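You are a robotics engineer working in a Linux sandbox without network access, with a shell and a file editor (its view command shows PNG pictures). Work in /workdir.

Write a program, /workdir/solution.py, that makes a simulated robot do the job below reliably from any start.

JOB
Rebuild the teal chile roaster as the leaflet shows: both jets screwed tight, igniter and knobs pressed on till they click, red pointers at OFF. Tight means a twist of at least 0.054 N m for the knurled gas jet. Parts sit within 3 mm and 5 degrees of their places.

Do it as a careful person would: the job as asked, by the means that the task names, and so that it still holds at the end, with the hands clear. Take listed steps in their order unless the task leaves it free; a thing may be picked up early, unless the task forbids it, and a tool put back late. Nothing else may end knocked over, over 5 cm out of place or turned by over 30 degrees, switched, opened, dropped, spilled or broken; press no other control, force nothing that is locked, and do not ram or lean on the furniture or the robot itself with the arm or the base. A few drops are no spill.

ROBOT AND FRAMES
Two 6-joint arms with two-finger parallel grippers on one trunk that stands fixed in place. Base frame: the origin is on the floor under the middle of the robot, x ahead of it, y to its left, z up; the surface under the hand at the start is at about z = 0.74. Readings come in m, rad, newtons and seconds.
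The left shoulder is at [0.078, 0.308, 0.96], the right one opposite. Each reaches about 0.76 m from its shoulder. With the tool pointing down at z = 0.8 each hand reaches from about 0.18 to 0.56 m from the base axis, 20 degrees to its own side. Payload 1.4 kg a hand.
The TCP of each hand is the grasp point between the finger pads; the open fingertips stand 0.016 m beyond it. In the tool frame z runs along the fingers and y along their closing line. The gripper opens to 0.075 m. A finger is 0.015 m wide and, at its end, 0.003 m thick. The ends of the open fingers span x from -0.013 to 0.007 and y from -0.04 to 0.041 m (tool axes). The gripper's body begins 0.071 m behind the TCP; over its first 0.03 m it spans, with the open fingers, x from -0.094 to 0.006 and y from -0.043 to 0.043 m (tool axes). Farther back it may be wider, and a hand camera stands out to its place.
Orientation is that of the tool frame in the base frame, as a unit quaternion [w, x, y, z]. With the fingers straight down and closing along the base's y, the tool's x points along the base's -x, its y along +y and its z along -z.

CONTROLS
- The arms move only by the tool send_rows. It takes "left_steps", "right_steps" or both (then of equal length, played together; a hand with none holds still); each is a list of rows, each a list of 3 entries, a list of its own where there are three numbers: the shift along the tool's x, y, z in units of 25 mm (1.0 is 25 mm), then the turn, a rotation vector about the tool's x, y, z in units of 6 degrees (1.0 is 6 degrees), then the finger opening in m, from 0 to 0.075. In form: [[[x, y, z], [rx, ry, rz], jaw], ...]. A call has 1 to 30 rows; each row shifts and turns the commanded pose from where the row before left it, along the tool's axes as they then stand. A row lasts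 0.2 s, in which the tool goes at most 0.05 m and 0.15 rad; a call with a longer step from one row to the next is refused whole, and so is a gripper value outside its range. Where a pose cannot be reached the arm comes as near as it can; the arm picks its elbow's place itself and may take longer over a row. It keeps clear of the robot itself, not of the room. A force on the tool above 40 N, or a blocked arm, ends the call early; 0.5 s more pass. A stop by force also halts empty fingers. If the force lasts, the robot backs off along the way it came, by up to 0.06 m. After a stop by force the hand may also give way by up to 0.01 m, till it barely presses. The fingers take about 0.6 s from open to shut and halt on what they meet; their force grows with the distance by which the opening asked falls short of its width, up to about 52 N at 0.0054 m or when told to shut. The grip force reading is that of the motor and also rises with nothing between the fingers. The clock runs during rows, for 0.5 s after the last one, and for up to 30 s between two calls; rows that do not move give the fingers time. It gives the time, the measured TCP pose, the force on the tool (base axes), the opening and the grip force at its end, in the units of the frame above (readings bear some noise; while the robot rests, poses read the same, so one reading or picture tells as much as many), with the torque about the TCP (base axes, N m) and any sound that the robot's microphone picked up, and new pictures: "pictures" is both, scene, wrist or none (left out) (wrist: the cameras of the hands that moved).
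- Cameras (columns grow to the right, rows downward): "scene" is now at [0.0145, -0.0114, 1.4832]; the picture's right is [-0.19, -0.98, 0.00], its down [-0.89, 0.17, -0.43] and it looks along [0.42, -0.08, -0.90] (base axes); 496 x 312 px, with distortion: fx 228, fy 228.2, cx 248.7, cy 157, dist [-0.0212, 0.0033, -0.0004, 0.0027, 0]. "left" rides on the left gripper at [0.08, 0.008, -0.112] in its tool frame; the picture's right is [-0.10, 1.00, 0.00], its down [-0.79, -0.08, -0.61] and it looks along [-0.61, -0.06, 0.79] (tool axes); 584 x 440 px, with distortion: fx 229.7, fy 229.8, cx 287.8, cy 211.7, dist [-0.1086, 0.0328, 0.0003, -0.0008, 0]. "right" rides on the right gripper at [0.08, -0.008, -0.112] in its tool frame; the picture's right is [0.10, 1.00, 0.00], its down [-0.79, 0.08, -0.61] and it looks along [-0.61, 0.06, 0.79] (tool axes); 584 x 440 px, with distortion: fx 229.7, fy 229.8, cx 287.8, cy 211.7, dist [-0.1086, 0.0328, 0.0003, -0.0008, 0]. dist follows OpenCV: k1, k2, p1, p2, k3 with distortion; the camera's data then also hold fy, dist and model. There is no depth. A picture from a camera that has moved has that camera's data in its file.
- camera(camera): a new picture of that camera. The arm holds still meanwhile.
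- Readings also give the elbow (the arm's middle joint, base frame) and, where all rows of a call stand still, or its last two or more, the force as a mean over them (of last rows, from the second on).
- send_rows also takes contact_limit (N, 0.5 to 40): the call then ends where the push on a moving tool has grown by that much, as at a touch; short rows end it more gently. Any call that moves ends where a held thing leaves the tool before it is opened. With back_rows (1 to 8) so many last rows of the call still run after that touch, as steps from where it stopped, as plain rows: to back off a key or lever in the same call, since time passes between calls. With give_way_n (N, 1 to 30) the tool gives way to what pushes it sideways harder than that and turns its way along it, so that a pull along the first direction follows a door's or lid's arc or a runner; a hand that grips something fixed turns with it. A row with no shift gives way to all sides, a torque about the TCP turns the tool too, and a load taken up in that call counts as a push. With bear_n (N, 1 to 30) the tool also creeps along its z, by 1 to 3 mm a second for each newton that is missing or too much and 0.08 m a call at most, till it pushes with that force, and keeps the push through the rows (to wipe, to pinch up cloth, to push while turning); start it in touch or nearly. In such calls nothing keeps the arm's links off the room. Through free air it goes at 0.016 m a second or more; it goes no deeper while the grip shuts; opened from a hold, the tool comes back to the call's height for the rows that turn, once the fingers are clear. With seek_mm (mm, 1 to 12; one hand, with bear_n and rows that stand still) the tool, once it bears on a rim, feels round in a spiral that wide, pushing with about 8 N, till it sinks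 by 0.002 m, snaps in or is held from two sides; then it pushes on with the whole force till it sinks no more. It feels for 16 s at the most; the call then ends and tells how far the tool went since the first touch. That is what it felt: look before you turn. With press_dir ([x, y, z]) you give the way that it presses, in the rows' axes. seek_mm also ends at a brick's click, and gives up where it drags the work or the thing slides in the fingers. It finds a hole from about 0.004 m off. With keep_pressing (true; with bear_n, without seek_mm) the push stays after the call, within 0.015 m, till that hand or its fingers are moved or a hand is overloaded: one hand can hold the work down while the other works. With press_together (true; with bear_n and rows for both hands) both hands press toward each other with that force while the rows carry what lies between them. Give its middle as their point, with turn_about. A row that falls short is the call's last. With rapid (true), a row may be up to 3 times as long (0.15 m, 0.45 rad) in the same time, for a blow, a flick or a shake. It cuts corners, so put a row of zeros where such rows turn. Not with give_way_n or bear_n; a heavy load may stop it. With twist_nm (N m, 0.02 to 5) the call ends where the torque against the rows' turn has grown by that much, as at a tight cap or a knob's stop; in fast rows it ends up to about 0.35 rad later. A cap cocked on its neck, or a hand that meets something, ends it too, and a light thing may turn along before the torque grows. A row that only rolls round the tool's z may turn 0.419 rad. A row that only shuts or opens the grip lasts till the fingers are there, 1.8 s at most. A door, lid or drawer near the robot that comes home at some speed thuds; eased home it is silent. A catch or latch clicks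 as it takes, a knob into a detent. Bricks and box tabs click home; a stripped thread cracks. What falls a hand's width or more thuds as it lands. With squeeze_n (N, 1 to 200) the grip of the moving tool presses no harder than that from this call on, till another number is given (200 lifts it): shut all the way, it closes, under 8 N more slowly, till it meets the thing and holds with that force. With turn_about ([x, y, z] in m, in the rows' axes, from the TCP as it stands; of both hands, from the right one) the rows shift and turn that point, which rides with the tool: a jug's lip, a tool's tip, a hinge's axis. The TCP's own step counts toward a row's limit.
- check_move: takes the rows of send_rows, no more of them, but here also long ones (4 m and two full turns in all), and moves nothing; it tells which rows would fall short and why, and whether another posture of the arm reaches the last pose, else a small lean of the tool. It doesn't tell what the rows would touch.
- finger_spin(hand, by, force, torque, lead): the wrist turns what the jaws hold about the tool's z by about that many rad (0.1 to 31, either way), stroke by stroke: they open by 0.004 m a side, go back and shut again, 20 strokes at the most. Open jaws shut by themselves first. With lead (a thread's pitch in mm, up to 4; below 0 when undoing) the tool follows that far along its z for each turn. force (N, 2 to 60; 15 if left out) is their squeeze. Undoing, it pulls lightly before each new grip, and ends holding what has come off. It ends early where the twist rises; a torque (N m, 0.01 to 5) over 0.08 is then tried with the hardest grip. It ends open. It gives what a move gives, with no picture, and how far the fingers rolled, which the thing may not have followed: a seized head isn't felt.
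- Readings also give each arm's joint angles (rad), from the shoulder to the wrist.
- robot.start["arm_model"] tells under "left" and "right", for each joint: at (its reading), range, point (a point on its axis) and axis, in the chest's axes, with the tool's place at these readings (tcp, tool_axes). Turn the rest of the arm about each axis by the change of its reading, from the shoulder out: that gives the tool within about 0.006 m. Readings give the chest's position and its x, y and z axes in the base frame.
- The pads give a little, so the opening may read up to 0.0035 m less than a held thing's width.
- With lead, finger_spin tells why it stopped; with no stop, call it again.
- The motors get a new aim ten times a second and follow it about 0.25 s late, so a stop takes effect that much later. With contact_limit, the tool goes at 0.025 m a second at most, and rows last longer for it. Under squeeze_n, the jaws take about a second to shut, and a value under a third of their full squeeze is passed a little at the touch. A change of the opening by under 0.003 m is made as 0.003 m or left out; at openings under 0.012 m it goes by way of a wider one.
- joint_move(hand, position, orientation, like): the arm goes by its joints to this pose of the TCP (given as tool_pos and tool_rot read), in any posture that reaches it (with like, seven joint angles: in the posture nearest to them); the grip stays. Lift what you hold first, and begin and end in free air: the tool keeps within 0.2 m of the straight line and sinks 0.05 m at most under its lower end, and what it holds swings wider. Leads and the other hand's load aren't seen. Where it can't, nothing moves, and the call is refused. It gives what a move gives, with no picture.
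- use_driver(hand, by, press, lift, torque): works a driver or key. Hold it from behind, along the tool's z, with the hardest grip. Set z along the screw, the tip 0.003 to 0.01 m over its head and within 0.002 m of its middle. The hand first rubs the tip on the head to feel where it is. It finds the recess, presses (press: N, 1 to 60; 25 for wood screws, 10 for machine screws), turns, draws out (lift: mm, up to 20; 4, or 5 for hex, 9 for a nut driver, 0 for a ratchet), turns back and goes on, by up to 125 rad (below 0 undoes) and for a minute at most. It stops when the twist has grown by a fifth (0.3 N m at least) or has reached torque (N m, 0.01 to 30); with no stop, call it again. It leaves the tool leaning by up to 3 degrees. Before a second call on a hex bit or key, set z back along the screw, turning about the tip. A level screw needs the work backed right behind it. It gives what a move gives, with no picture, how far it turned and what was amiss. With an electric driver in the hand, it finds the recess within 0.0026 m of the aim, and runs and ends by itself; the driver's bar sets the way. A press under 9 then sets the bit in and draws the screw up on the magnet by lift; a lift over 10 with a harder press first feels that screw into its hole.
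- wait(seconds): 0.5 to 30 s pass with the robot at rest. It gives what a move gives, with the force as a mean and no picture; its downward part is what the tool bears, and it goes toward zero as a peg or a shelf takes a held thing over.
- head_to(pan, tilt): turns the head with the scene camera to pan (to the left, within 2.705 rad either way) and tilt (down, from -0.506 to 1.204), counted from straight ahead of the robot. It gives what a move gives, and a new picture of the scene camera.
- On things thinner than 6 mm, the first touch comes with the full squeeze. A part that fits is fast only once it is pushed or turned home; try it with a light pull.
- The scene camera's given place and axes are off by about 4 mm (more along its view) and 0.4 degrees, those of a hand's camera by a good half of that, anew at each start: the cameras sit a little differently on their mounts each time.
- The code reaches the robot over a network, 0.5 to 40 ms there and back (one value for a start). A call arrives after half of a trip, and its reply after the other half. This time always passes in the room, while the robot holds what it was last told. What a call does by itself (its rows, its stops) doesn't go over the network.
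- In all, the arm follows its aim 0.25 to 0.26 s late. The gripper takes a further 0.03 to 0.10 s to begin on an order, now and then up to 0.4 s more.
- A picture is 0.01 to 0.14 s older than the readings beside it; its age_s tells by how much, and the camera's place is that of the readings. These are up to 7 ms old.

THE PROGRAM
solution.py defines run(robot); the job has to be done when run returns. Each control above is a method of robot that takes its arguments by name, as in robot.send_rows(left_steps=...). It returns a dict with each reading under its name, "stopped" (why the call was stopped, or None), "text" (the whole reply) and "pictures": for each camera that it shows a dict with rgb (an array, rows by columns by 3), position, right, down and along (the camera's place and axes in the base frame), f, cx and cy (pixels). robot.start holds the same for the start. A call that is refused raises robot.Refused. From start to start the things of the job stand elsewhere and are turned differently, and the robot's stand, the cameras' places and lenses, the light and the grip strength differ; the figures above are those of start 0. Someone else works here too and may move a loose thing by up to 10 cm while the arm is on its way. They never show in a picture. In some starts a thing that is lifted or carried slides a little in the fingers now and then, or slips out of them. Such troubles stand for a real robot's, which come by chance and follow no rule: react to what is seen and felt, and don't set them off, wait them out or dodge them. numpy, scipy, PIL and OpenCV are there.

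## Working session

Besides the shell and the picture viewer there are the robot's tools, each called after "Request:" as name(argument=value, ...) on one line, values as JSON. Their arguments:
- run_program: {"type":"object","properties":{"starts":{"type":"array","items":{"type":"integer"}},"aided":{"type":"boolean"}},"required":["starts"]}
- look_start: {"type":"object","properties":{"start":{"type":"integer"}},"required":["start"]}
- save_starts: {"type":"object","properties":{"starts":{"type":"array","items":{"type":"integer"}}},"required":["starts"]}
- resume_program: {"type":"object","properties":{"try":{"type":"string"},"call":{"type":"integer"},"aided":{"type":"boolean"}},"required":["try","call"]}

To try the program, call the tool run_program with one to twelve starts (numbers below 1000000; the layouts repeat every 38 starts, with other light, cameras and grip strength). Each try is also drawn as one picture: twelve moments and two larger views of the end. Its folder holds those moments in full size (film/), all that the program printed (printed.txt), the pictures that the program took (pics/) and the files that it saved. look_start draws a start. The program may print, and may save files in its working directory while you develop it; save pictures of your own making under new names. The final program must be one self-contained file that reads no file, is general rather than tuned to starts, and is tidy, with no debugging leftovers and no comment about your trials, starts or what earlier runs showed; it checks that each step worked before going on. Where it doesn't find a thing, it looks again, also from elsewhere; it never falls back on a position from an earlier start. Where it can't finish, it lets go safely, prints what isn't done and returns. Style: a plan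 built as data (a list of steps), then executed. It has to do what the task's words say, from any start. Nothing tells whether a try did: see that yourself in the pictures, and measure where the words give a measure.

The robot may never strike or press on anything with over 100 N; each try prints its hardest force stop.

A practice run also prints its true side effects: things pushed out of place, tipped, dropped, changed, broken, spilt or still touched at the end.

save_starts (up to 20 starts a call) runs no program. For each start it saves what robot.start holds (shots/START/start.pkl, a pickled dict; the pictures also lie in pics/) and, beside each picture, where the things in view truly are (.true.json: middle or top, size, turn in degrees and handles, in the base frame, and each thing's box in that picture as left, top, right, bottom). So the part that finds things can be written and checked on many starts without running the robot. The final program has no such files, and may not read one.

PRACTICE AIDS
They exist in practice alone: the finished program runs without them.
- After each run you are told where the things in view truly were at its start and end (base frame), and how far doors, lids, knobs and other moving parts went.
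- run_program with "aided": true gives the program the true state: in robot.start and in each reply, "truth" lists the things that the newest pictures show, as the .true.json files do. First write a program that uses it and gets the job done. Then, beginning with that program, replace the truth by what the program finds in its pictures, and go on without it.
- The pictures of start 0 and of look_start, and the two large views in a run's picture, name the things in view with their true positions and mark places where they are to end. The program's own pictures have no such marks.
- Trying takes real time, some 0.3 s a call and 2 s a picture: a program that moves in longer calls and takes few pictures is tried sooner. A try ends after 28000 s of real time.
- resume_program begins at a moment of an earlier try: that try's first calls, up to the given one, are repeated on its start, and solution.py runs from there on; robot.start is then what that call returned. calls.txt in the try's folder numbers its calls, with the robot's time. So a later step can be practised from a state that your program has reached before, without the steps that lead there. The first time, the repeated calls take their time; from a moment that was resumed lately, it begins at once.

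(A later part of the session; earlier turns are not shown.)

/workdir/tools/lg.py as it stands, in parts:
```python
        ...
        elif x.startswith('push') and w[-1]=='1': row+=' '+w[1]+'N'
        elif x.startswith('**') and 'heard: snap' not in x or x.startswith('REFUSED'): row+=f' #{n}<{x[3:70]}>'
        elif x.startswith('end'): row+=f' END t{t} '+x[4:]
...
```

```bash
cd /workdir; python - <<'E'
s=open('tools/lg.py').read()
s=s.replace("""        elif x.startswith('**') and 'heard: snap' not in x or x.startswith('REFUSED'): row+=f' #{n}<{x[3:70]}>'""","""        elif 'out of reach' in x and x.startswith('**'):
            if 'OOR' not in row[-12:]: row+=f' #{n}OOR'
        elif 'arm was blocked' in x and x.startswith('**'): row+=f' #{n}BLK'
        elif x.startswith('**') and 'heard: snap' not in x or x.startswith('REFUSED'): row+=f' #{n}<{x[3:70]}>'""")
open('tools/lg.py','w').write(s)
E
for s in 12 19 22 23 27; do python tools/lg.py 46 $s 0 | cut -c1-700; done; python tools/lg.py 46 11 0 | tail -2 | cut -c1-200
```

```text
##### 046_start12
#0 t0 get_bearings:
#14 t33 bring_roaster: #55BLK
#93 t146 survey_parts:
#106 t177 left gas jet: R0 l.95 d5.7 d5.6 d1.1 i.89 i.72 [0.3 -0.3 -0.6] 3.04 -0.20 T[0.2 -0.6 0. ] 0 SCREW 1089/0.16
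#254 t439 right gas jet: R0 l.77 d-0.6 i.98 i.85 [-0.2 -0.3 -0.2] 1.20 -0.05 T[-0. 0.4 0. ] 0 SCREW 1105/0.24
#384 t654 in the igniter: R359 R363 R54 via l.78 d-0.5 R24 l.37 !!#438[the roaster is not where it was] l.37 d6.5 d6.8 d4.9 d6.5 d4.4 d6.5 d-0.2 i.96 i.69 [0.5 -0.2 -0.2] 0.80 0.05 T[1.6 0.9 0. ] 0 PRESS 16N
#529 t966 over the jets: L37 !!#538[the fingers did not close on the part] L40 l.44 d-0.5 i.72 i.78 [0.1 -1.1 -0.2] 0.31 -1.14 T[-0.1 -1.7 0.5] 0
#573 t1052 large flame ring: L14 l.93 d0.3 i.89 i.91 [1.6 -1.6 0.5] 0.63 -0.22 WRONG-False[0.9 -1.5 0. ] 0 !!#604[the large flame ring does not sit right] L0 l.83 d-0.4 i.91 i.82 [0. 0.2 0.1] 0.44 -0.11 T[-0.4 0.3 0. ] 0
#635 t1165 large flame cover: L0 l.67 d0.0 i.86 i.74 [0.4 -0.1 -0.3] 0.10 0.24 T[-0.3 -0.7 0. ] 0
#664 t1222 small flame ring: L6 l.71 d-0.6 i.84 i.80 [1.6 0.6 0.7] 0.56 0.07 T[1.5 0.6 0. ] 0
#693 t1280 small flame cover: L0 l.77 d1.7 i.51 i.67 [2.5 0.1 -1.1] 1.60 -0.10 WRONG-False[2.7 -0.2 0. ] 0 !!#726[the small flame cover does not sit right] R0 l.81 d2.4 i.37 i.64 [-2.2 0.3 3.1] 0.83 0.08 T[-6.3 -0.6 6. ] 18 !!#762[the small flame cover does not sit right] R0 l.63 d1.2 i.55 i.68 [1.6 -2. 0.1] 1.64 -0.07 T[1.7 -0.4 0. ] 0
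#794 t1468 left pan support: R33 via l.96 d1.3 L3 #838BLK !!#838[the right arm stopped: stopped in row 25 (left hand): the arm ] l.93 d16.6 d0.7 i.61 i.96 [0.5 0.5 -1.9] 0.83 0.05 T[-0.8 -2.2 -0.5] 0
#871 t1632 right pan support: R5 l.83 d0.6 i.50 i.88 [-0.1 -0.1 -1.5] 0.51 0.07 T[-2. 0.8 -0.5] 0
#904 t1706 left pan support: R4 l.91 d16.2 d0.3 i.56 i.93 [0.7 -0.2 0.3] 1.53 0.54 T[1.2 -1.1 -0.5] 0
#945 t1788 right pan support: R0 l.96 d1.8 i.68 i.80 [0.7 -0.2 -1.2] 0.28 -0.12 T[1.1 1. -0.5] 0
#979 t1855 the left knob: L4 l.61 d2.0 i.73 i.77 [-0.4 0. 1. ] 1.72 0.20 T[2.1 -0.5 0. ] 0 PRESS 20N
#1028 t1938 the right knob: L26 l.78 d15.7 d15.8 d3.0 i.83 i.68 [-0.9 0.3 1.6] 1.10 0.21 T[1.2 2. 0. ] 0 PRESS 20N
#1093 t2056 on the supports: R10 !!#1097[the roasting screen is not where it was] R10 l.48 !!#1114[the roasting screen has turned in the fingers] l.68 !!#1119[the roasting screen has turned in the fingers] l.56 l.71 l.62 l.78 d0.0 i.56 i.60 [1.4 -1.8 0.4] 0.57 0.06 WRONG-False[1.5 -2.3 -0.5] 0 !!#1149[the roasting screen does not sit right] R0 l.57 !!#1160[the roasting screen has turned in the fingers] l.75 !!#1165[the roasting screen has turned in the fingers] !!#1165[GIVEN UP Trouble('the roasting screen has turned in the finger]
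#1165 t2190 stand_back: l.44 !!#1168[the roasting screen has turned in the fingers] l.41 l.59 !!#1177[the roasting screen has turned in the fingers] l.26 l.23 #1188<send_rows stopped in row 9 (right hand): the force on the tool pass> !!#1188[the right arm stopped: stopped in row 9 (right hand): the forc] #1189OOR l.20 l.25 #1199<send_rows stopped in row 9 (right hand): the force on the tool pass> !!#1199[the right arm stopped: stopped in row 9 (right hand): the forc] #1201OOR l.24 l.19 #1210<send_rows stopped in row 9 (right hand): the force on the tool pass> !!#1210[the right arm stopped: stopped in row 9 (right hand): the forc] #1211OOR l.13 l.25 #1221<send_rows stopped in row 9 (right han
##### 046_start19
#0 t0 get_bearings:
#13 t29 bring_roaster: #79BLK
#86 t141 survey_parts:
#100 t170 left gas jet: R1 l.77 d3.3 d3.5 d-1.3 i.95 i.84 [0.1 0. -0.4] 0.95 0.02 T[0.1 0.6 0. ] 0 SCREW 1121/0.11
#256 t445 right gas jet: R7 l.74 d-0.1 i.95 i.87 [0.1 -0.1 -0.4] 1.33 -0.31 T[0.2 0.6 0. ] 0 SCREW 1089/0.15
#385 t662 in the igniter: R0 l.55 d0.6 i.77 i.49 [-0.9 -0.5 -0.1] 3.18 0.09 T[0.8 0.2 0. ] 0 PRESS 20N
#437 t759 over the jets: L46 l.39 d0.3 i.90 i.83 [-0.1 -1.1 -0.9] 0.14 0.64 T[-0.4 -0.3 0.5] 0
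#467 t819 large flame ring: L47 l.98 d0.4 i.93 i.88 [-0.5 -2.3 -0.4] 0.62 0.30 WRONG-False[-0.6 -1.3 0. ] 0 !!#498[the large flame ring does not sit right] L0 !!#508[the fingers did not close on the part] L0 l.92 d-0.4 i.92 i.84 [0.8 -1. -0.4] 0.32 -0.01 T[0.5 -0.5 0. ] 0
#543 t960 large flame cover: L0 l.71 d0.4 i.76 i.86 [-0.7 -0.9 -0.2] 0.42 0.22 T[-0.5 -0.3 0. ] 0
#569 t1009 small flame ring: L10 l.92 d1.4 i.89 i.93 [1.2 -0.2 -0.3] 1.15 -0.06 T[0.7 0.5 0. ] 0
#609 t1076 small flame cover: L10 l.00 d0.9 i.65 i.84 [2.3 -0.5 -2.5] 0.68 0.12 WRONG-False[1.7 0.4 0. ] 0 !!#639[the small flame cover does not sit right] L0 l.48 d0.2 i.68 i.74 [2.2 -0.4 -2.5] 0.63 -0.13 T[1.6 -0.6 0. ] 0
#669 t1179 left pan support: R32 via #684OOR l.66 d0.1 L0 l.85 d16.8 d1.4 i.93 i.88 [0.9 -0. -1.8] 0.30 0.52 T[-0.9 0.1 -0.5] 0
#744 t1336 right pan support: R15 l.78 d1.2 i.98 i.97 [0.7 -0.2 -1.5] 0.25 0.40 T[-0.8 2.2 -0.5] 0
#782 t1418 left pan support: R4 l.88 d0.5 i.73 i.95 [0.6 0.3 -0.1] 0.92 0.18 T[1.1 -1. -0.5] 0
#815 t1480 right pan support: R4 #826<send_rows stopped in row 5 (right hand): the held thing left the to> !!#826[the right arm stopped: stopped in row 5 (right hand): the held] R149 via l.73 d0.5 R67 l.89 d-0.6 i.84 i.87 [0.7 -1.3 -0.8] 0.73 -0.53 T[1.2 1.1 -0.5] 0
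#896 t1645 the left knob: L28 l.90 d1.9 i.82 i.73 [0.3 -0.9 0.8] 1.36 -1.08 T[1.4 -1. 0. ] 0 PRESS 20N
#942 t1720 the right knob: L15 l.72 d2.5 i.86 i.94 [-0.2 0.3 2. ] 1.67 -2.65 T[2.3 1.5 0. ] 0 PRESS 20N
#995 t1814 on the supports: R14 l.64 l.79 l.63 l.76 d0.0 i.68 i.57 [0.3 -0.6 2. ] 0.79 0.05 T[1.1 0.5 -0.5] 0
#1037 t1902 stand_back: END t1906 real 1671 cpu 84
##### 046_start22
#0 t0 get_bearings:
#12 t26 bring_roaster:
#90 t129 survey_parts:
#103 t164 left gas jet: R0 l.85 d3.9 d3.7 d-0.0 i.98 i.83 [-0.1 -0.2 -0.3] 3.75 -0.05 T[0.2 -0.6 0. ] 0 SCREW 1121/0.17
#252 t421 right gas jet: R1065 !!#252[the gas jet lies where no hand can take it] R6 !!#260[the gas jet is not where it was] R0 l.84 d5.1 d5.0 d0.6 i.93 i.80 [-0.2 -0.4 0.1] 1.34 -0.21 T[-0. 0.4 0. ] 0 SCREW 1113/0.14
#412 t688 in the igniter: R0 l.67 d7.7 d7.9 d0.7 i.94 i.60 [0.4 -0.1 0.4] 0.90 -0.14 T[0.8 -0.2 0. ] 0 PRESS 16N
#473 t800 over the jets: L74 !!#482[the fingers did not close on the part] L98 l.42 d-1.8 i.81 i.78 [-0.5 0.7 -0.4] 0.37 -0.37 T[-1.6 1.2 0.5] 0
#519 t893 large flame ring: L22 l.80 d-0.8 i.88 i.84 [-1.5 1.1 0.9] 0.55 0.55 T[-1.6 1.2 0. ] 0
#544 t941 large flame cover: L0 l.58 d-0.0 i.81 i.87 [-1.6 0.1 -0.4] 0.45 0.27 T[-2.4 0. 0. ] 0
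#593 t1052 small flame ring: L939 !!#593[the small flame ring lies where no hand can take it] L2 l.80 d-4.0 i.90 i.89 [-0.7 1.5 0.7] 1.12 -0.13 T[-1.6 1.2 0. ] 0
#625 t1116 small flame cover: R0 !!#629[the small flame cover is not where it was] L9 l.00 d0.4 i.60 i.65 [0.5 1. -2.3] 2.23 -0.21 T[0.6 0.5 0. ] 0
#695 t1255 left pan support: R36 via l.72 d-0.6 L5 #740OOR l.93 #743<USED joint_move it found no way there; nothing moved> #744OOR #745<USED joint_move it found no way there; nothing moved> #746OOR #747<USED joint_move it found no way there; nothing moved> #748OOR #749<USED joint_move it found no way there; nothing moved> #750OOR #751<USED joint_move it found no way there; nothing moved> #752OOR #753<USED joint_move it found no way there; nothing moved> d24.5 #754OOR #755<USED joint_move it found no way there; nothing moved> #756OOR #757<USED joint_move it found no way there; nothing moved> #758OOR #759<USED joint_move it found no way there; nothing moved> #760OOR #761<USED joint_move it fou
#899 t1514 right pan support: R4 l.83 d0.2 i.95 i.90 [0.4 -0.8 -1.8] 1.00 0.03 T[-0.9 -0.1 -0.5] 0
#936 t1593 left pan support: R7 l.93 d16.7 d0.9 i.64 i.82 [1.4 0.9 1. ] 3.05 1.35 T[1.2 -1.1 -0.5] 0
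#974 t1667 right pan support: R2 l.89 d0.8 i.90 i.90 [0.7 -0.2 -1.4] 0.74 -0.25 T[0.1 0.9 -0.5] 0
#1004 t1724 the left knob: L4 l.69 d1.6 i.80 i.85 [0.2 0.4 0.4] 0.83 -0.91 T[2.1 -0.5 0. ] 0 PRESS 24N
#1053 t1806 the right knob: L50 via l.65 d-0.7 L13 l.88 d2.7 i.80 i.86 [-0.8 0.5 2.2] 1.61 -0.11 T[1.4 1. 0. ] 0 PRESS 20N
#1122 t1931 on the supports: R14 l.26 l.48 !!#1141[the roasting screen has turned in the fingers] l.11 #1147OOR l.23 l.22 l.79 !!#1158[the roasting screen has turned in the fingers] l.32 l.54 !!#1167[the roasting screen has turned in the fingers] l.25 l.51 l.36 l.47 d0.0 R38 !!#1197[the roasting screen is not where it was] R14 l.52 l.79 l.56 l.67 d0.0 i.59 i.59 [0.8 -3.7 0.2] 0.70 0.58 WRONG-False[0.7 -3.5 -0.5] 0 !!#1248[the roasting screen does not sit right] R0 l.56 !!#1258[the roasting screen has turned in the fingers] !!#1258[GIVEN UP Trouble('the roasting screen has turned in the finger]
#1258 t2225 stand_back: l.71 !!#1261[the roasting screen has turned in the fingers] l.38 l.71 !!#1270[the roasting screen has turned in the fingers] l.18 l.21 l.17 l.32 !!#1287[the roaster is not where it was] !!#1289[no view of the place can be reached] !!#1291[no view of the place can be reached] !!#1293[no view of the place can be reached] !!#1293[STUCK Trouble('no view of the place can be reached')] END t2311 real 2246 cpu 191
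##### 046_start23
#0 t0 get_bearings:
#14 t33 bring_roaster: #32BLK #33BLK #35BLK #75BLK
#84 t143 survey_parts:
#97 t174 left gas jet: R0 l.75 d0.1 i.91 i.93 [-0. 0.4 0.3] 0.50 0.10 T[0.6 -0.5 0. ] 0 SCREW 1073/0.13
#227 t395 right gas jet: R106 R39 l.37 d3.7 d2.1 i.69 i.41 [-10.3 -6.6 -1.4] 1.15 0.03 T[-9.8 -4.3 -4. ] 90 !!#283[the gas jet does not sit right] R6 l.41 d3.9 d3.9 d3.9 d3.5 d3.8 d3.7 d3.7 l.38 d3.5 d3.4 d3.4 d3.6 d-0.4 i.52 i.50 [7.9 -6. -2.2] 2.40 0.08 T[7.4 -7.7 -4. ] 90 !!#400[the gas jet does not sit right] R3 !!#411[something is in the fingers' way] R0 !!#425[the fingers did not close on the part] R1346 !!#435[no finger gets behind the gas jet] L1437 !!#441[no finger gets behind the gas jet] !!#441[GIVEN UP Trouble('no finger gets behind the gas jet')]
#441 t809 stand_back:
#442 t815 in the igniter: R22 l.85 d-1.7 i.96 i.69 [0.1 0.3 -0.9] 0.36 0.42 T[1.4 -0.8 0. ] 0 PRESS 16N
#494 t910 over the jets: L58 !!#498[the burner body is not where it was] L58 l.32 d-1.4 i.71 i.91 [1.3 -1.6 0.3] 0.47 0.27 T[1.4 -1.2 0.5] 0
#534 t993 large flame ring: L26 l.96 d0.1 i.93 i.70 [0.4 -0.6 -0. ] 1.29 0.39 T[1.4 -0.2 0. ] 0
#565 t1054 large flame cover: L0 l.67 d1.0 i.75 i.78 [1.5 -0.5 -0.8] 0.42 0.17 T[1.4 -1.2 0. ] 0
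#594 t1110 small flame ring: L13 l.99 d-0.1 i.89 i.76 [1.3 -1.4 0.3] 1.98 0.26 T[1.4 -1.2 0. ] 0
#625 t1167 small flame cover: L9 l.97 d1.3 i.64 i.46 [1.1 2.2 4. ] 3.18 0.01 WRONG-False[1.4 -0.2 0. ] 0 !!#658[the small flame cover does not sit right] R0 !!#669[something is in the fingers' way] !!#730[no small flame cover is to be found] R1 !!#763[the fingers did not close on the part] !!#819[no small flame cover is to be found] !!#838[GIVEN UP Overtime()]
#840 t1590 stand_back:
#841 t1592 left pan support: R7 #856OOR l.66 d1.1 i.93 i.74 [-0.1 -0.6 0.2] 0.26 -0.71 T[-0.9 -1.5 -0.5] 0
#877 t1662 right pan support: R7 l.72 d0.9 i.77 i.81 [0.4 0.1 0.4] 1.32 2.40 T[-0.9 -0. -0.5] 0
#913 t1733 left pan support: R17 l.85 d1.3 i.78 i.76 [0.7 0.2 -1.1] 0.37 0.00 T[0.6 -1.5 -0.5] 0
#949 t1812 right pan support: R54 via l.79 d-0.6 L24 l.90 d1.1 i.76 i.78 [1.8 -3.9 -1.4] 3.07 0.90 WRONG-False[1.6 0. -0.5] 0 !!#1012[the pan support does not sit right] L31 l.82 d1.0 i.80 i.74 [1.6 -4. -1.4] 3.09 0.99 WRONG-False[1.6 0. -0.5] 0 !!#1047[the pan support does not sit right] L31 l.88 d1.4 i.77 i.71 [1.5 -3.8 -1.4] 2.96 0.86 WRONG-False[1.6 0. -0.5] 0 !!#1083[the pan support does not sit right] L30 l.96 d17.1 d1.3 i.79 i.76 [-0.9 0.7 -1.7] 0.73 0.63 T[1.5 1. -0.5] 0
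#1127 t2177 the left knob: R18 l.08 d-0.8 i.90 i.89 [0.6 0. 0.5] 0.62 -0.21 T[2.3 -2. 0. ] 0 PRESS 20N
#1177 t2266 the right knob: L28 l.79 d0.1 i.85 i.80 [0.2 -0.5 0.3] 1.33 0.74 T[2.1 -0.1 0. ] 0 PRESS 20N
#1230 t2364 on the supports: R35 #1243OOR l.56 l.60 !!#1249[the roaster is not where it was] l.55 l.65 d0.0 i.67 i.55 [1.2 -2.4 1.4] 0.53 0.09 WRONG-False[0.7 -3.7 -0.5] 0 !!#1277[the roasting screen does not sit right] L0 l.64 l.71 l.65 l.57 d0.0 i.65 i.64 [2.7 -2.4 1. ] 0.82 -0.57 WRONG-False[1.6 -2.7 -0.5] 0 !!#1319[the roasting screen does not sit right] L0 l.64 l.76 l.57 l.60 d0.0 i.68 i.57 [3.6 -3. 0.5] 0.65 -0.16 WRONG-False[2.6 -2.7 -0.5] 0 !!#1358[the roasting screen does not sit right] L0 l.66 l.76 l.61 l.57 d0.0 i.68 i.66 [1.8 -4.2 1.1] 0.61 -0.13 WRONG-False[0.7 -3.7 -0.5] 0 !!#1398[the roasting screen does not sit right] L0 l.61 l.73 l.63 l.56 d0.0 i.69 i.55 [2.8 -3.9 0.4] 0.49 
#1440 t2770 stand_back:
#1441 t2774 stand_back: END t2774 real 2557 cpu 183
##### 046_start27
#0 t0 get_bearings:
#14 t32 bring_roaster: #55BLK #56BLK
#63 t113 survey_parts:
#77 t153 left gas jet: R117 R4 l.80 d0.0 i.95 i.67 [0.2 -0.3 -0.5] 2.47 -0.14 T[-0.5 0.5 0. ] 0 SCREW 1129/0.17
#226 t414 right gas jet: R101 R0 l.51 d3.8 d5.1 d3.0 d5.2 d3.7 d3.6 d4.3 l.38 d5.0 d5.1 d-0.9 i.76 i.50 [11.1 -2.8 -1.6] 0.88 -0.28 T[10.2 -1.6 -4. ] 142 !!#343[the gas jet does not sit right] L4 l.44 d2.4 i.21 i.36 T[18.9 4.7 -4. ] 90 !!#375[the gas jet is not on its seat] L251 L376 L136 R107 R108 R107 !!#435[GIVEN UP Overtime()]
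#437 t837 stand_back:
#438 t841 in the igniter: R98 R57 via l.86 d-0.2 R24 l.31 !!#486[the roaster is not where it was] l.34 d4.6 d4.7 d3.1 i.92 i.52 [0.9 -0.8 0.3] 1.85 -0.28 T[1.4 0.2 0. ] 0 PRESS 16N
#546 t1058 over the jets: L15 l.65 d-0.2 i.80 i.76 [-0.3 0.9 -0.9] 0.20 -0.70 T[-0.7 1.7 0.5] 0
#577 t1116 large flame ring: L15 l.93 d-0.4 i.90 i.83 [0.3 -0. -0.3] 0.29 -0.10 T[0.3 0.8 0. ] 0
#607 t1173 large flame cover: L0 l.76 d0.1 i.73 i.90 [-0.3 -1.7 -0.4] 0.42 0.38 T[-0.6 -1.3 0. ] 0
#636 t1229 small flame ring: L2 l.73 d-0.9 i.89 i.91 [0.9 1.3 -0. ] 0.22 -0.17 T[0.3 1.8 0. ] 0
#665 t1286 small flame cover: L0 l.95 d0.6 i.84 i.80 [1.1 -0.2 -1.9] 1.16 -0.07 T[0.4 0.8 0. ] 0
#697 t1348 left pan support: R30 via #712OOR #713<USED joint_move it found no way there; nothing moved> l.61 d3.2 L0 l.69 d15.3 d0.0 i.94 i.94 [-0.1 0.3 -1.6] 0.26 0.30 T[-1.9 -0.5 -0.5] 0
#773 t1509 right pan support: R5 l.78 d0.6 i.77 i.92 [0.7 -0.4 -1.2] 0.43 -0.38 T[-1. 2. -0.5] 0
#809 t1586 left pan support: R15 l.82 d17.7 d17.8 d17.7 d17.7 d18.0 d17.8 d17.8 l.82 d16.8 d0.7 i.69 i.95 [1. -0.1 0.5] 1.12 0.45 T[0.6 -1.5 -0.5] 0
#903 t1775 right pan support: R0 #916OOR l.74 d2.0 i.83 i.80 [0.8 0.1 0.2] 0.58 0.04 T[1.5 1. -0.5] 0
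#939 t1842 the left knob: L0 l.72 d2.4 i.76 i.88 [-0. 0.1 1.1] 0.88 -1.40 T[1.2 -1. 0. ] 0 PRESS #987OOR !!#1004[the gas knob does not click] #1020OOR !!#1037[the gas knob does not click] #1053OOR !!#1070[the gas knob does not click] #1086OOR !!#1103[the gas knob does not click] #1119OOR !!#1136[the gas knob does not click] #1152OOR !!#1169[the gas knob does not click] !!#1169[GIVEN UP Trouble('the gas knob does not click')]
#1169 t2147 stand_back:
#1171 t2156 the right knob: L4 l.67 d15.0 d15.4 d2.2 i.78 i.90 [-0.8 -0. 1.4] 0.93 0.95 T[2.1 0.9 0. ] 0 PRESS 20N
#1229 t2254 on the supports: R10 #1231<send_rows heard: thud> l.52 !!#1242[the roasting screen has turned in the fingers] l.63 l.83 l.62 l.73 d0.0 i.54 i.57 [0.2 -2.2 0.9] 0.76 0.22 WRONG-False[0.6 -1.7 -0.5] 0 !!#1275[the roasting screen does not sit right] R0 l.51 !!#1287[the roasting screen has turned in the fingers] l.59 !!#1292[the roasting screen has turned in the fingers] l.24 l.75 !!#1301[the roasting screen has turned in the fingers] l.32 l.87 !!#1310[the roasting screen has turned in the fingers] !!#1310[GIVEN UP Trouble('the roasting screen has turned in the finger]
#1310 t2410 stand_back: l.22 l.40 !!#1317[the roasting screen has turned in the fingers] l.28 l.77 #1328<send_rows stopped in row 2 (right hand): the force on the tool pass> !!#1328[the right arm stopped: stopped in row 2 (right hand): the forc] l.24 l.79 !!#1337[the roasting screen has turned in the fingers] l.36 l.44 #1347<send_rows stopped in row 9 (right hand): the force on the tool pass> !!#1347[the right arm stopped: stopped in row 9 (right hand): the forc] #1350OOR l.24 l.67 !!#1357[the roasting screen has turned in the fingers] l.08 l.22 #1367<send_rows stopped in row 13 (right hand): the force on the tool pas> !!#1367[the right arm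 stopped: stopped in row 13 (right hand): the for] !
#1210 t2305 stand_back:
#1211 t2309 stand_back: END t2309 real 2145 cpu 170
```

```bash
cd /workdir; python tools/lg.py 46 10 2 1030 1064 | cut -c1-260; python tools/lg.py 46 27 2 975 992 | cut -c1-260;  python tools/lg.py 46 29 2 880 895 | cut -c1-260
```

```text
##### 046_start10
#1030 sight roaster s0.83 n222 (1.6 0.0 0.1 | -0.4 0.4 0.2) 6.41 | err (0.9 -0.8 0.0 | 0.0 0.0 -0.2)
#1030 inspect gas knob (214.1 49.5 804.6 | yaw -1.2 tilt 0.4) s0.75 n127 | err [-1.1 0.4 1.6] rel [-2.4 0.6 1.6] true [-137.7 56. 3. ] tilt 0 dyaw 0.8
#1033 sight roaster s0.89 n193 (1.6 0.2 0.2 | -0.3 -0.1 0.1) 2.64 | err (1.1 -0.8 0.0 | 0.0 0.0 -0.2)
#1033 sight board s0.93 n110 (0.1 -0.2 -1.1 | -0.0 0.3 0.0) 1.29 
#1033 inspect gas knob (214.1 48.6 804.0 | yaw -2.4 tilt 0.7) s0.87 n101 | err [-0.8 -0.3 1. ] rel [-2.3 -0.1 1. ] true [-137.7 56. 3. ] tilt 0 dyaw -0.4
#1033 confirm [-0.3 -0.2 1. ] 0.75 -0.17
#1033 verdict True True [ 2.2 -0. 0. ] 0
#1033 ===== press press on the left knob real 1828 cpu 238
#1033 press 3.00 left (211.6 48.9 836.3 | yaw -2.2 tilt 20.0)
#1036 sight roaster s0.80 n185 (0.4 -0.2 1.4 | -0.2 -0.1 0.2) 2.27 | err (1.3 -0.7 0.0 | 0.0 0.0 -0.2)
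#1036 sight board s0.95 n153 (0.4 -0.3 -0.8 | 0.0 0.3 0.2) 3.08 
#1036 sight stand s1.00 n84 (-0.5 -0.4 0.1 | 0.0 -0.0 -0.2) 0.64 
#1040 reached (0.9 -0.9 1.0 | -0.4 -0.2 0.3)
#1041 gripped 11.00 10.90 (0.7 -0.6 1.1 | -0.2 -0.3 0.2)
#1043 push 8 (-1.3 0.5 -1.0 | 0.0 0.4 -0.1) 0
#1045 push 12 (-3.3 0.6 -1.7 | 0.1 0.6 -0.2) 0
#1046 ** send_rows left hand out of reach, approached as far as the arm can: row 2 (row 2: the arm would meet the robot's body; short by 0.007 m and 0.017 rad)
#1048 push 16 (-0.7 0.1 -0.0 | 0.0 -0.1 -0.1) 0
#1049 ** send_rows left hand out of reach, approached as far as the arm can: row 5 (row 5: the arm would meet the robot's body; short by 0.01 m and 0.035 rad)
#1051 push 20 (-1.0 -0.4 -0.2 | 0.0 -0.1 -0.2) 0
#1052 ** send_rows left hand out of reach, approached as far as the arm can: row 5 (row 5: the arm would meet the robot's body; short by 0.009 m and 0.035 rad)
#1054 push 24 (-0.9 -0.3 -0.1 | 0.1 -0.0 -0.1) 0
#1055 ** send_rows left hand out of reach, approached as far as the arm can: row 5 (row 5: the arm would meet the robot's body; short by 0.01 m and 0.035 rad)
#1057 push 28 (-0.3 0.0 0.0 | 0.1 -0.1 -0.1) 0
#1058 ** send_rows left hand out of reach, approached as far as the arm can: row 5 (row 5: the arm would meet the robot's body; short by 0.008 m and 0.035 rad)
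#1060 push 32 (-0.2 0.0 -0.3 | 0.2 -0.0 -0.2) 0
#1061 ** send_rows left hand out of reach, approached as far as the arm can: row 5 (row 5: the arm would meet the robot's body; short by 0.011 m and 0.035 rad)
#1063 push 36 (-0.9 -0.1 0.2 | 0.2 0.1 -0.2) 0
#1063 TROUBLE the gas knob does not click
##### 046_start27
#976 sight roaster s0.66 n161 (-1.9 0.0 2.0 | 0.2 -0.2 0.1) 8.19 | err (-0.1 0.9 0.0 | 0.0 0.0 0.2)
#981 reached (1.3 0.9 2.8 | 0.2 -0.3 0.0)
#982 gripped 10.90 10.90 (1.7 -1.2 3.2 | -0.2 -0.4 0.0)
#984 push 8 (-0.1 -0.0 -1.1 | -0.0 0.0 0.0) 0
#986 push 12 (-0.2 -0.1 -1.9 | -0.1 0.2 0.0) 0
#987 ** send_rows right hand out of reach, approached as far as the arm can: row 2 (row 2: the arm would meet the robot's body; short by 0.007 m and 0.017 rad)
#989 push 16 (0.0 0.4 -0.3 | 0.1 -0.0 -0.1) 0
#990 ** send_rows right hand out of reach, approached as far as the arm can: row 5 (row 5: the arm would meet the robot's body; short by 0.006 m and 0.017 rad)
#992 push 20 (0.7 0.2 -0.1 | 0.2 0.3 -0.2) 0
##### 046_start29
#882 reached (0.7 -0.0 0.4 | -0.1 -0.2 0.0)
#883 gripped 11.10 10.90 (0.3 -0.4 0.7 | -0.2 -0.2 -0.1)
#885 push 8 (0.0 0.8 -0.8 | 0.1 -0.0 -0.1) 0
#887 push 12 (-0.3 1.1 -0.9 | 0.1 -0.0 -0.1) 0
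#889 push 16 (-0.7 1.3 -1.3 | 0.0 0.0 -0.1) 0
#890 ** send_rows heard: snap
#891 push 20 (-0.5 1.7 -2.4 | 0.2 -0.0 -0.2) 1
#894 ===== seat_part press on the right knob real 1477 cpu 82
#894 route 43.41 left (481.4 257.1 746.0 | yaw 152.5 tilt 0.0) (481.4 255.6 766.0 | yaw 69.4 tilt 0.0)
```

```bash
cd /workdir; cat tools/raw.py; cat tools/nv.py; grep -h "out of reach" runs/046_start10/log.txt | sed 's/^#[0-9]* t[0-9]*//' | sort | uniq -c | sort -rn | head
```

```text
import sys; sys.path.insert(0,'/workdir/tools')
from dr import *
def raw(run,start,a,b,side='right'):
    L=pickle.load(open(f'/workdir/runs/{run:03d}_start{start}/log.pkl','rb'))
    for i in range(a-1,b):
        name,k,r=L[i]
        if side+'_tool_pos' not in r: print(i+1,name); continue
        w,x,y,z=r[side+'_tool_rot']; T=frame(1000*np.array(r[side+'_tool_pos'])); T[:3,:3]=Rotation.from_quat([x,y,z,w]).as_matrix()
        print(i+1,name[:6],'t%.1f'%r['time_s'],T[:3,3],'z',np.round(T[:2,2]*57.3,1),'F',r[side+'_wrist_force'],'M',r[side+'_torque'],'w%.1f'%(1000*r[side+'_width']),k or '',r.get('stopped') or '')
if __name__=='__main__': raw(*map(int,sys.argv[1:5]),*sys.argv[5:])
"""nv.py run start out n1,n2.. [tagprefix] [half] : crops of fits"""
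import sys; sys.path.insert(0,'/workdir/tools')
from dr import *
def model_of(tag): return next((m for m in (*KINDS,*LANDMARKS) if tag.endswith(m.name)),None)
def view(items,out,half=45,scale=5,cols=4,plain=False):
    ims=[];lab=[]
    for n in items:
        m=model_of(n['tag']); s=reshot(n); c=carry(n['pose'],middle(m)) if isinstance(m,Kind) else n['pose'][:3,3]
        if plain: ims.append(crop(big(s,scale),s,c,half,scale)[...,::-1]); lab.append('')
        ims.append(crop(wire(s,m.shape,n['pose'],scale,step=1.5),s,c,half,scale)[...,::-1]); lab.append(f"#{n['n']} {n['tag']}")
    cv2.imwrite('/workdir/v/'+out,mont(ims,cols,1,lab))
def pickn(run,start,calls,pre=('inspect','load','again')):
    return [n for n in notes(run,start) if n['n'] in calls and n['tag'].startswith(pre)]
if __name__=='__main__':
    a=sys.argv; half=int(a[5]) if len(a)>5 else 45
    view(pickn(int(a[1]),'start'+a[2],list(map(int,a[3].split(','))),tuple(a[4].split(',')) if len(a)>4 else ('inspect','load','again')),'a.png',half,max(1,round(200/half)),plain=len(a)>6)
     10     ** send_rows left hand out of reach, approached as far as the arm can: row 5 (row 5: the arm would meet the robot's body; short by 0.009 m and 0.035 rad)
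      6     ** send_rows left hand out of reach, approached as far as the arm can: row 5 (row 5: the arm would meet the robot's body; short by 0.012 m and 0.035 rad)
      6     ** send_rows left hand out of reach, approached as far as the arm can: row 5 (row 5: the arm would meet the robot's body; short by 0.011 m and 0.035 rad)
      6     ** send_rows left hand out of reach, approached as far as the arm can: row 5 (row 5: the arm would meet the robot's body; short by 0.01 m and 0.035 rad)
      6     ** send_rows left hand out of reach, approached as far as the arm can: row 4 (row 4: the arm would meet the robot's body; short by 0.012 m and 0.035 rad)
      5     ** send_rows left hand out of reach, approached as far as the arm can: row 2 (row 2: the arm would meet the robot's body; short by 0.007 m and 0.017 rad)
      4     ** send_rows left hand out of reach, approached as far as the arm can: row 4 (row 4: the arm would meet the robot's body; short by 0.011 m and 0.035 rad)
      4     ** send_rows left hand out of reach, approached as far as the arm can: row 4 (row 4: the arm would meet the robot's body; short by 0.004 m and 0.017 rad)
      3     ** send_rows left hand out of reach, approached as far as the arm can: row 5 (row 5: the arm would meet the robot's body; short by 0.013 m and 0.035 rad)
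      3     ** send_rows left hand out of reach, approached as far as the arm can: row 4 (row 4: the arm would meet the robot's body; short by 0.01 m and 0.035 rad)
```

```bash
cd /workdir; for s in 12 27 32; do python tools/lg.py 46 $s 2 1000 1300 | grep -E "####|screen|route|gripped|station|poised|lowered" | grep -v -E "stock|support|knob" | awk '/lay the screen/{p=1} p||/####/' | cut -c1-210 | head -34; done
```

```text
##### 046_start12
##### 046_start27
##### 046_start32
```

```bash
cd /workdir; for s in 12 27 32; do echo == $s; awk '/lay the screen/{p=1} p' runs/046_start$s/log.txt | grep -E "screen|route|gripped|station|poised|lowered" | grep -v -E "stock|support |knob" | sed 's/roasting screen/S/; s/  */ /g' | cut -c1-200 | head -27; done
```

```text
== 12
#1093 t2056 ===== seat_part lay the screen on the supports real 1823 cpu 102
#1093 t2056 route 10.12 right (626.0 -298.8 740.0 | yaw -89.7 tilt 0.0) (625.5 -421.8 768.2 | yaw -89.7 tilt 27.0)
#1097 t2068 again S (620.8 -285.6 740.0 | yaw -88.4 tilt 0.0) s0.12 n123 | err [-16.2 -73. 0. ] tilt 0 dyaw 2.6
#1097 t2068 TROUBLE the S is not where it was
#1102 t2074 route 10.27 right (641.4 -212.2 740.0 | yaw -90.2 tilt 0.0) (639.9 -335.2 768.2 | yaw -90.2 tilt 27.0)
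#1105 t2079 again S (642.7 -212.3 739.1 | yaw -91.3 tilt 0.8) s0.72 n209 | err [ 4. 0.3 -0.6] tilt 0 dyaw -0.3
#1110 t2088 gripped 19.00 19.00 (-0.8 0.6 -1.9 | 0.0 0.2 0.2)
#1111 t2090 station 6.08 True (350.4 -47.6 870.5 | yaw -99.5 tilt 0.0)
#1114 t2094 load S (388.9 -93.4 898.9 | yaw -122.8 tilt 42.1) s0.48 n369 (53.8 4.8 89.9 | -1.5 49.9 -1.7) | err [ 5.7 4.3 -10.3] rel [ 3.4 5.1 -10.3] true [ 32.8 -56.2 128. ] tilt 42 dyaw 6.2
#1114 t2094 TROUBLE the S has turned in the fingers
#1116 t2099 station 18.09 True (350.5 -47.5 870.5 | yaw -99.5 tilt 0.0)
#1119 t2103 load S (369.3 -58.1 939.7 | yaw -109.7 tilt 15.8) s0.68 n386 (37.3 -3.2 17.7 | 0.8 19.4 1.2) | err [10.3 12.4 -4.3] rel [ 6.4 13.6 -4.3] true [ 8.5 -49.9 153. ] tilt 17 dyaw 0.3
#1119 t2103 TROUBLE the S has turned in the fingers
#1121 t2108 station 36.33 True (350.6 -47.4 870.5 | yaw -99.5 tilt 0.0)
#1124 t2111 load S (354.2 -43.9 976.2 | yaw -100.3 tilt 2.7) s0.56 n477 (-1.8 -3.6 -0.2 | 1.4 -1.5 0.7) | err [ 9.7 14.3 3.5] rel [ 5.4 15.4 3.5] true [ -3. -47.7 171. ] tilt 1 dyaw -0.3
#1128 t2123 load S (347.1 -55.9 972.9 | yaw -100.4 tilt 1.2) s0.71 n452 (5.0 5.7 -12.1 | -1.1 3.2 -1.3) | err [2.4 3.5 2.4] rel [0. 3.5 2.4] true [ -3. -47.7 171. ] tilt 1 dyaw -0.4
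#1131 t2127 load S (340.3 -57.2 895.5 | yaw -97.0 tilt 2.8) s0.62 n576 (-6.2 1.9 -2.8 | -1.7 -4.7 2.1) | err [-1.7 2.8 4.9] rel [-4. 2.1 4.9] true [ -2.7 -49.6 89. ] tilt 2 dyaw 3.0
#1135 t2138 load S (345.4 -56.6 891.6 | yaw -99.8 tilt 1.4) s0.78 n460 (5.0 -2.7 3.5 | 1.5 4.5 -1.8) | err [1.3 4.9 3.3] rel [-1. 4.8 3.3] true [ -2.7 -49.6 89. ] tilt 2 dyaw 0.2
#1136 t2141 poised (0.2 -0.2 8.7 | -0.1 -0.0 0.1) [0. 0.] w18.7 bend 2.59
#1140 t2150 lowered (-0.6 1.1 2.6 | 0.5 -0.2 0.2) 0.00 w18.7 bend 2.62
#1146 t2161 inspect S (351.3 -48.9 870.9 | yaw -100.0 tilt 1.1) s0.56 n422 | err [1.3 1.5 1.6] rel [-0.7 1.4 1.6] true [ 1.5 -37.8 70. ] tilt 0 dyaw 0.0
#1149 t2165 inspect S (351.7 -49.6 870.9 | yaw -99.4 tilt 0.6) s0.60 n403 | err [1.8 0.5 1.2] rel [-0.2 0.7 1.2] true [ 1.5 -37.8 70. ] tilt 0 dyaw 0.6
#1149 t2165 TROUBLE the S does not sit right
#1149 t2165 route 0.09 right (351.7 -49.6 870.9 | yaw -99.4 tilt 0.6) (331.5 -170.7 898.0 | yaw 132.5 tilt 0.6)
#1152 t2171 again S (352.2 -51.4 870.5 | yaw -99.7 tilt 0.4) s0.66 n230 | err [ 2.3 -1.3 0.7] rel [ 0.7 -1. 0.7] true [ 1.5 -37.8 70. ] tilt 0 dyaw 0.3
#1156 t2179 gripped 18.70 19.00 (0.1 -0.0 -0.3 | -0.0 0.1 0.0)
#1157 t2180 station 0.01 True (350.5 -47.6 870.5 | yaw -99.5 tilt 0.0)
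== 27
#1229 t2254 ===== seat_part lay the screen on the supports real 2154 cpu 126
#1229 t2254 route 10.12 right (619.5 -216.4 740.0 | yaw -89.9 tilt 0.0) (618.5 -339.4 768.2 | yaw -89.9 tilt 27.0)
#1233 t2266 again S (623.3 -216.8 739.0 | yaw -91.2 tilt 0.8) s0.69 n230 | err [ 0.8 -2.2 -0.8] tilt 0 dyaw -1.2
#1238 t2276 gripped 19.30 19.00 (1.4 -0.8 1.3 | 0.0 -0.2 0.0)
#1239 t2278 station 6.08 True (362.2 45.3 870.5 | yaw -91.8 tilt 0.0)
#1242 t2282 load S (373.3 35.1 934.6 | yaw -99.1 tilt 15.3) s0.52 n270 (11.7 3.2 32.6 | -6.1 15.7 0.5) | err [-0.4 -1.9 3.7] rel [ 0.1 -3.1 3.7] true [ 9.6 -36.9 139. ] tilt 15 dyaw -1.1
#1242 t2282 TROUBLE the S has turned in the fingers
#1244 t2286 station 8.18 True (362.2 45.4 870.5 | yaw -91.8 tilt 0.0)
#1247 t2290 load S (362.7 47.4 970.2 | yaw -92.4 tilt 1.3) s0.63 n245 (-0.3 -1.1 -0.7 | -1.0 0.0 0.9) | err [ 1.6 -3.2 5. ] rel [ 2.1 -4.3 5. ] true [ -1.7 -29.3 165. ] tilt 1 dyaw -1.4
#1251 t2301 load S (360.9 54.0 967.4 | yaw -91.8 tilt 0.7) s0.83 n483 (-5.9 3.2 3.0 | 1.7 -0.0 -1.1) | err [-1.4 3.5 2.4] rel [-1. 2.2 2.4] true [ -0.7 -29.3 165. ] tilt 1 dyaw -0.8
#1254 t2305 load S (364.2 48.6 888.3 | yaw -91.9 tilt 1.4) s0.62 n267 (5.1 -2.2 0.2 | -0.5 -0.7 0.8) | err [ 0.9 -0.3 0.4] rel [ 1.4 -1.7 0.4] true [ 0.4 -31.2 87. ] tilt 1 dyaw -0.9
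#1258 t2314 load S (363.4 53.8 888.4 | yaw -91.6 tilt 1.1) s0.73 n485 (-5.1 0.7 1.0 | 0.5 0.5 -0.9) | err [0.1 5.1 1.1] rel [0.7 3.8 1.1] true [ 0.4 -31.2 87. ] tilt 1 dyaw -0.6
#1262 t2323 poised (0.1 0.3 8.7 | 0.1 -0.1 0.1) [0. 0.] w19.1 bend 1.95
#1266 t2332 lowered (0.4 1.1 1.1 | 0.2 -0.1 0.0) 0.00 w19.1 bend 1.97
#1272 t2341 inspect S (360.7 43.8 873.6 | yaw -92.6 tilt 1.1) s0.54 n422 | err [-2.6 1.5 3.9] rel [-2.1 0.2 3.9] true [ 0.6 -37.2 70. ] tilt 0 dyaw -0.6
#1275 t2346 inspect S (362.2 43.2 871.4 | yaw -91.7 tilt 0.8) s0.57 n385 | err [-1. 0.9 1.8] rel [-0.4 -0.3 1.8] true [ 0.6 -37.2 70. ] tilt 0 dyaw 0.3
#1275 t2346 TROUBLE the S does not sit right
#1275 t2346 route 0.11 right (362.2 43.2 871.4 | yaw -91.7 tilt 0.8) (358.4 -79.4 898.9 | yaw 145.0 tilt 0.8)
#1278 t2351 again S (363.1 41.7 870.7 | yaw -91.9 tilt 0.1) s0.71 n244 | err [-0.1 -0.8 0.7] rel [ 0.8 -1.9 0.7] true [ 0.6 -37.2 70. ] tilt 0 dyaw 0.1
#1283 t2360 gripped 18.70 19.00 (-0.5 0.6 -0.0 | 0.1 -0.0 0.1)
#1284 t2361 station 0.01 True (361.9 45.3 870.5 | yaw -91.9 tilt 0.0)
#1287 t2364 load S (382.0 34.4 909.8 | yaw -95.0 tilt 32.0) s0.51 n377 (33.2 -4.0 71.4 | -0.5 36.5 2.0) | err [ 3.6 3.9 -7.2] rel [ 4.3 3. -7.2] true [ 13.5 -33.8 133. ] tilt 32 dyaw -0.0
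#1287 t2364 TROUBLE the S has turned in the fingers
#1289 t2368 station 8.22 True (361.8 45.3 870.5 | yaw -91.9 tilt 0.0)
#1292 t2372 load S (362.8 26.3 910.6 | yaw -92.0 tilt 31.0) s0.59 n501 (56.0 2.0 34.3 | -1.4 31.9 0.8) | err [ 4.3 13.1 -6.7] rel [ 4.6 12.2 -6.7] true [ -2.9 -52.4 133. ] tilt 32 dyaw -1.0
#1292 t2372 TROUBLE the S has turned in the fingers
#1294 t2376 station 24.93 True (361.9 45.3 870.5 | yaw -91.9 tilt 0.0)
== 32
#1137 t2225 ===== seat_part lay the screen on the supports real 2018 cpu 217
#1137 t2225 route 7.17 right (623.2 -211.3 740.0 | yaw -103.2 tilt 0.0) (594.7 -330.9 767.6 | yaw -103.2 tilt 18.0)
#1141 t2236 again S (622.4 -213.3 741.6 | yaw -90.6 tilt 0.2) s0.66 n306 | err [0. 1.2 1.6] tilt 0 dyaw -0.6
#1141 t2236 TROUBLE the S is not where it was
#1143 t2240 route 10.12 right (622.4 -213.3 740.0 | yaw -90.6 tilt 0.0) (620.0 -336.3 768.2 | yaw -90.6 tilt 27.0)
#1146 t2244 again S (623.3 -212.0 741.3 | yaw -90.6 tilt 0.0) s0.66 n234 | err [0.9 2.5 1.3] tilt 0 dyaw -0.6
#1153 t2258 gripped 19.00 19.00 (-1.3 1.3 -2.6 | 0.1 0.3 0.1)
#1154 t2260 station 6.08 True (345.4 51.5 870.5 | yaw -82.5 tilt 0.0)
#1157 t2265 load S (346.6 42.8 957.9 | yaw -83.2 tilt 2.6) s0.69 n204 (1.4 0.8 1.7 | -1.1 1.6 -0.3) | err [0.3 2.3 4.1] rel [ 0.6 -1.4 4.1] true [ -0.4 -42.4 155. ] tilt 1 dyaw -1.2
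#1161 t2276 load S (344.1 47.2 957.8 | yaw -82.6 tilt 1.3) s0.72 n458 (-4.6 1.8 -0.7 | 1.0 -1.1 -0.1) | err [-2.1 6.4 3.5] rel [-1.2 2.9 3.5] true [ -0.4 -42.4 155. ] tilt 1 dyaw -0.6
#1164 t2280 load S (346.6 43.7 879.3 | yaw -83.4 tilt 1.6) s0.63 n206 (4.3 -2.2 2.6 | -1.0 1.3 0.4) | err [1. 2.9 2. ] rel [ 1.4 -0.9 2. ] true [ -1.4 -42.2 78. ] tilt 0 dyaw -1.4
#1168 t2290 load S (344.4 46.5 879.4 | yaw -82.4 tilt 1.2) s0.61 n457 (-3.0 1.5 -0.8 | 1.2 -0.4 -0.9) | err [-1. 5.7 2.1] rel [-0. 2.1 2.1] true [ -1.4 -42.2 78. ] tilt 0 dyaw -0.4
#1172 t2299 poised (-0.9 -0.5 7.3 | -0.2 0.1 0.3) [0. 0.] w19.0 bend 1.74
#1176 t2308 lowered (1.1 1.3 3.3 | 0.5 -0.4 -0.2) 0.00 w19.0 bend 1.76
#1182 t2318 inspect S (346.2 50.9 873.7 | yaw -83.0 tilt 0.8) s0.69 n419 | err [-2.3 2.6 3.4] rel [-2. -0.7 3.4] true [ 2.6 -35.7 70. ] tilt 0 dyaw 0.0
#1185 t2323 inspect S (347.5 49.6 871.3 | yaw -82.2 tilt 0.5) s0.57 n416 | err [-0.8 1.3 1.2] rel [-0.7 -2.1 1.2] true [ 2.6 -35.7 70. ] tilt 0 dyaw 0.8
#1185 t2323 TROUBLE the S does not sit right
#1185 t2323 route 0.07 right (347.5 49.6 871.3 | yaw -82.2 tilt 0.5) (364.0 -72.4 896.7 | yaw -7.5 tilt 0.5)
#1188 t2328 again S (348.6 49.0 870.6 | yaw -82.9 tilt 0.2) s0.67 n229 | err [-0. 0.8 0.7] rel [ 0.1 -2.7 0.7] true [ 2.6 -35.7 70. ] tilt 0 dyaw 0.1
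#1194 t2341 gripped 19.30 19.00 (0.3 -0.3 0.7 | 0.1 0.2 0.1)
#1195 t2342 station 0.03 True (345.4 51.5 870.5 | yaw -82.6 tilt 0.0)
#1198 t2345 load S (355.8 31.0 913.3 | yaw -83.6 tilt 30.0) s0.52 n363 (29.2 -0.8 62.3 | 1.1 32.1 0.5) | err [ 1.2 4.2 -2.4] rel [ 1.9 0.6 -2.4] true [ 4.4 -44.1 131. ] tilt 31 dyaw -0.6
#1198 t2345 TROUBLE the S has turned in the fingers
#1200 t2350 station 7.25 True (345.3 51.5 870.5 | yaw -82.6 tilt 0.0)
#1203 t2353 load S (356.5 31.5 903.0 | yaw -83.0 tilt 38.1) s0.41 n500 (66.7 -4.9 42.4 | 1.6 39.9 1.8) | err [ 2.2 14.6 -5. ] rel [ 4.2 10.8 -5. ] true [ 2.7 -48.9 126. ] tilt 39 dyaw -3.0
#1203 t2353 TROUBLE the S has turned in the fingers
#1205 t2358 station 27.43 True (345.4 51.5 870.5 | yaw -82.6 tilt 0.0)
```

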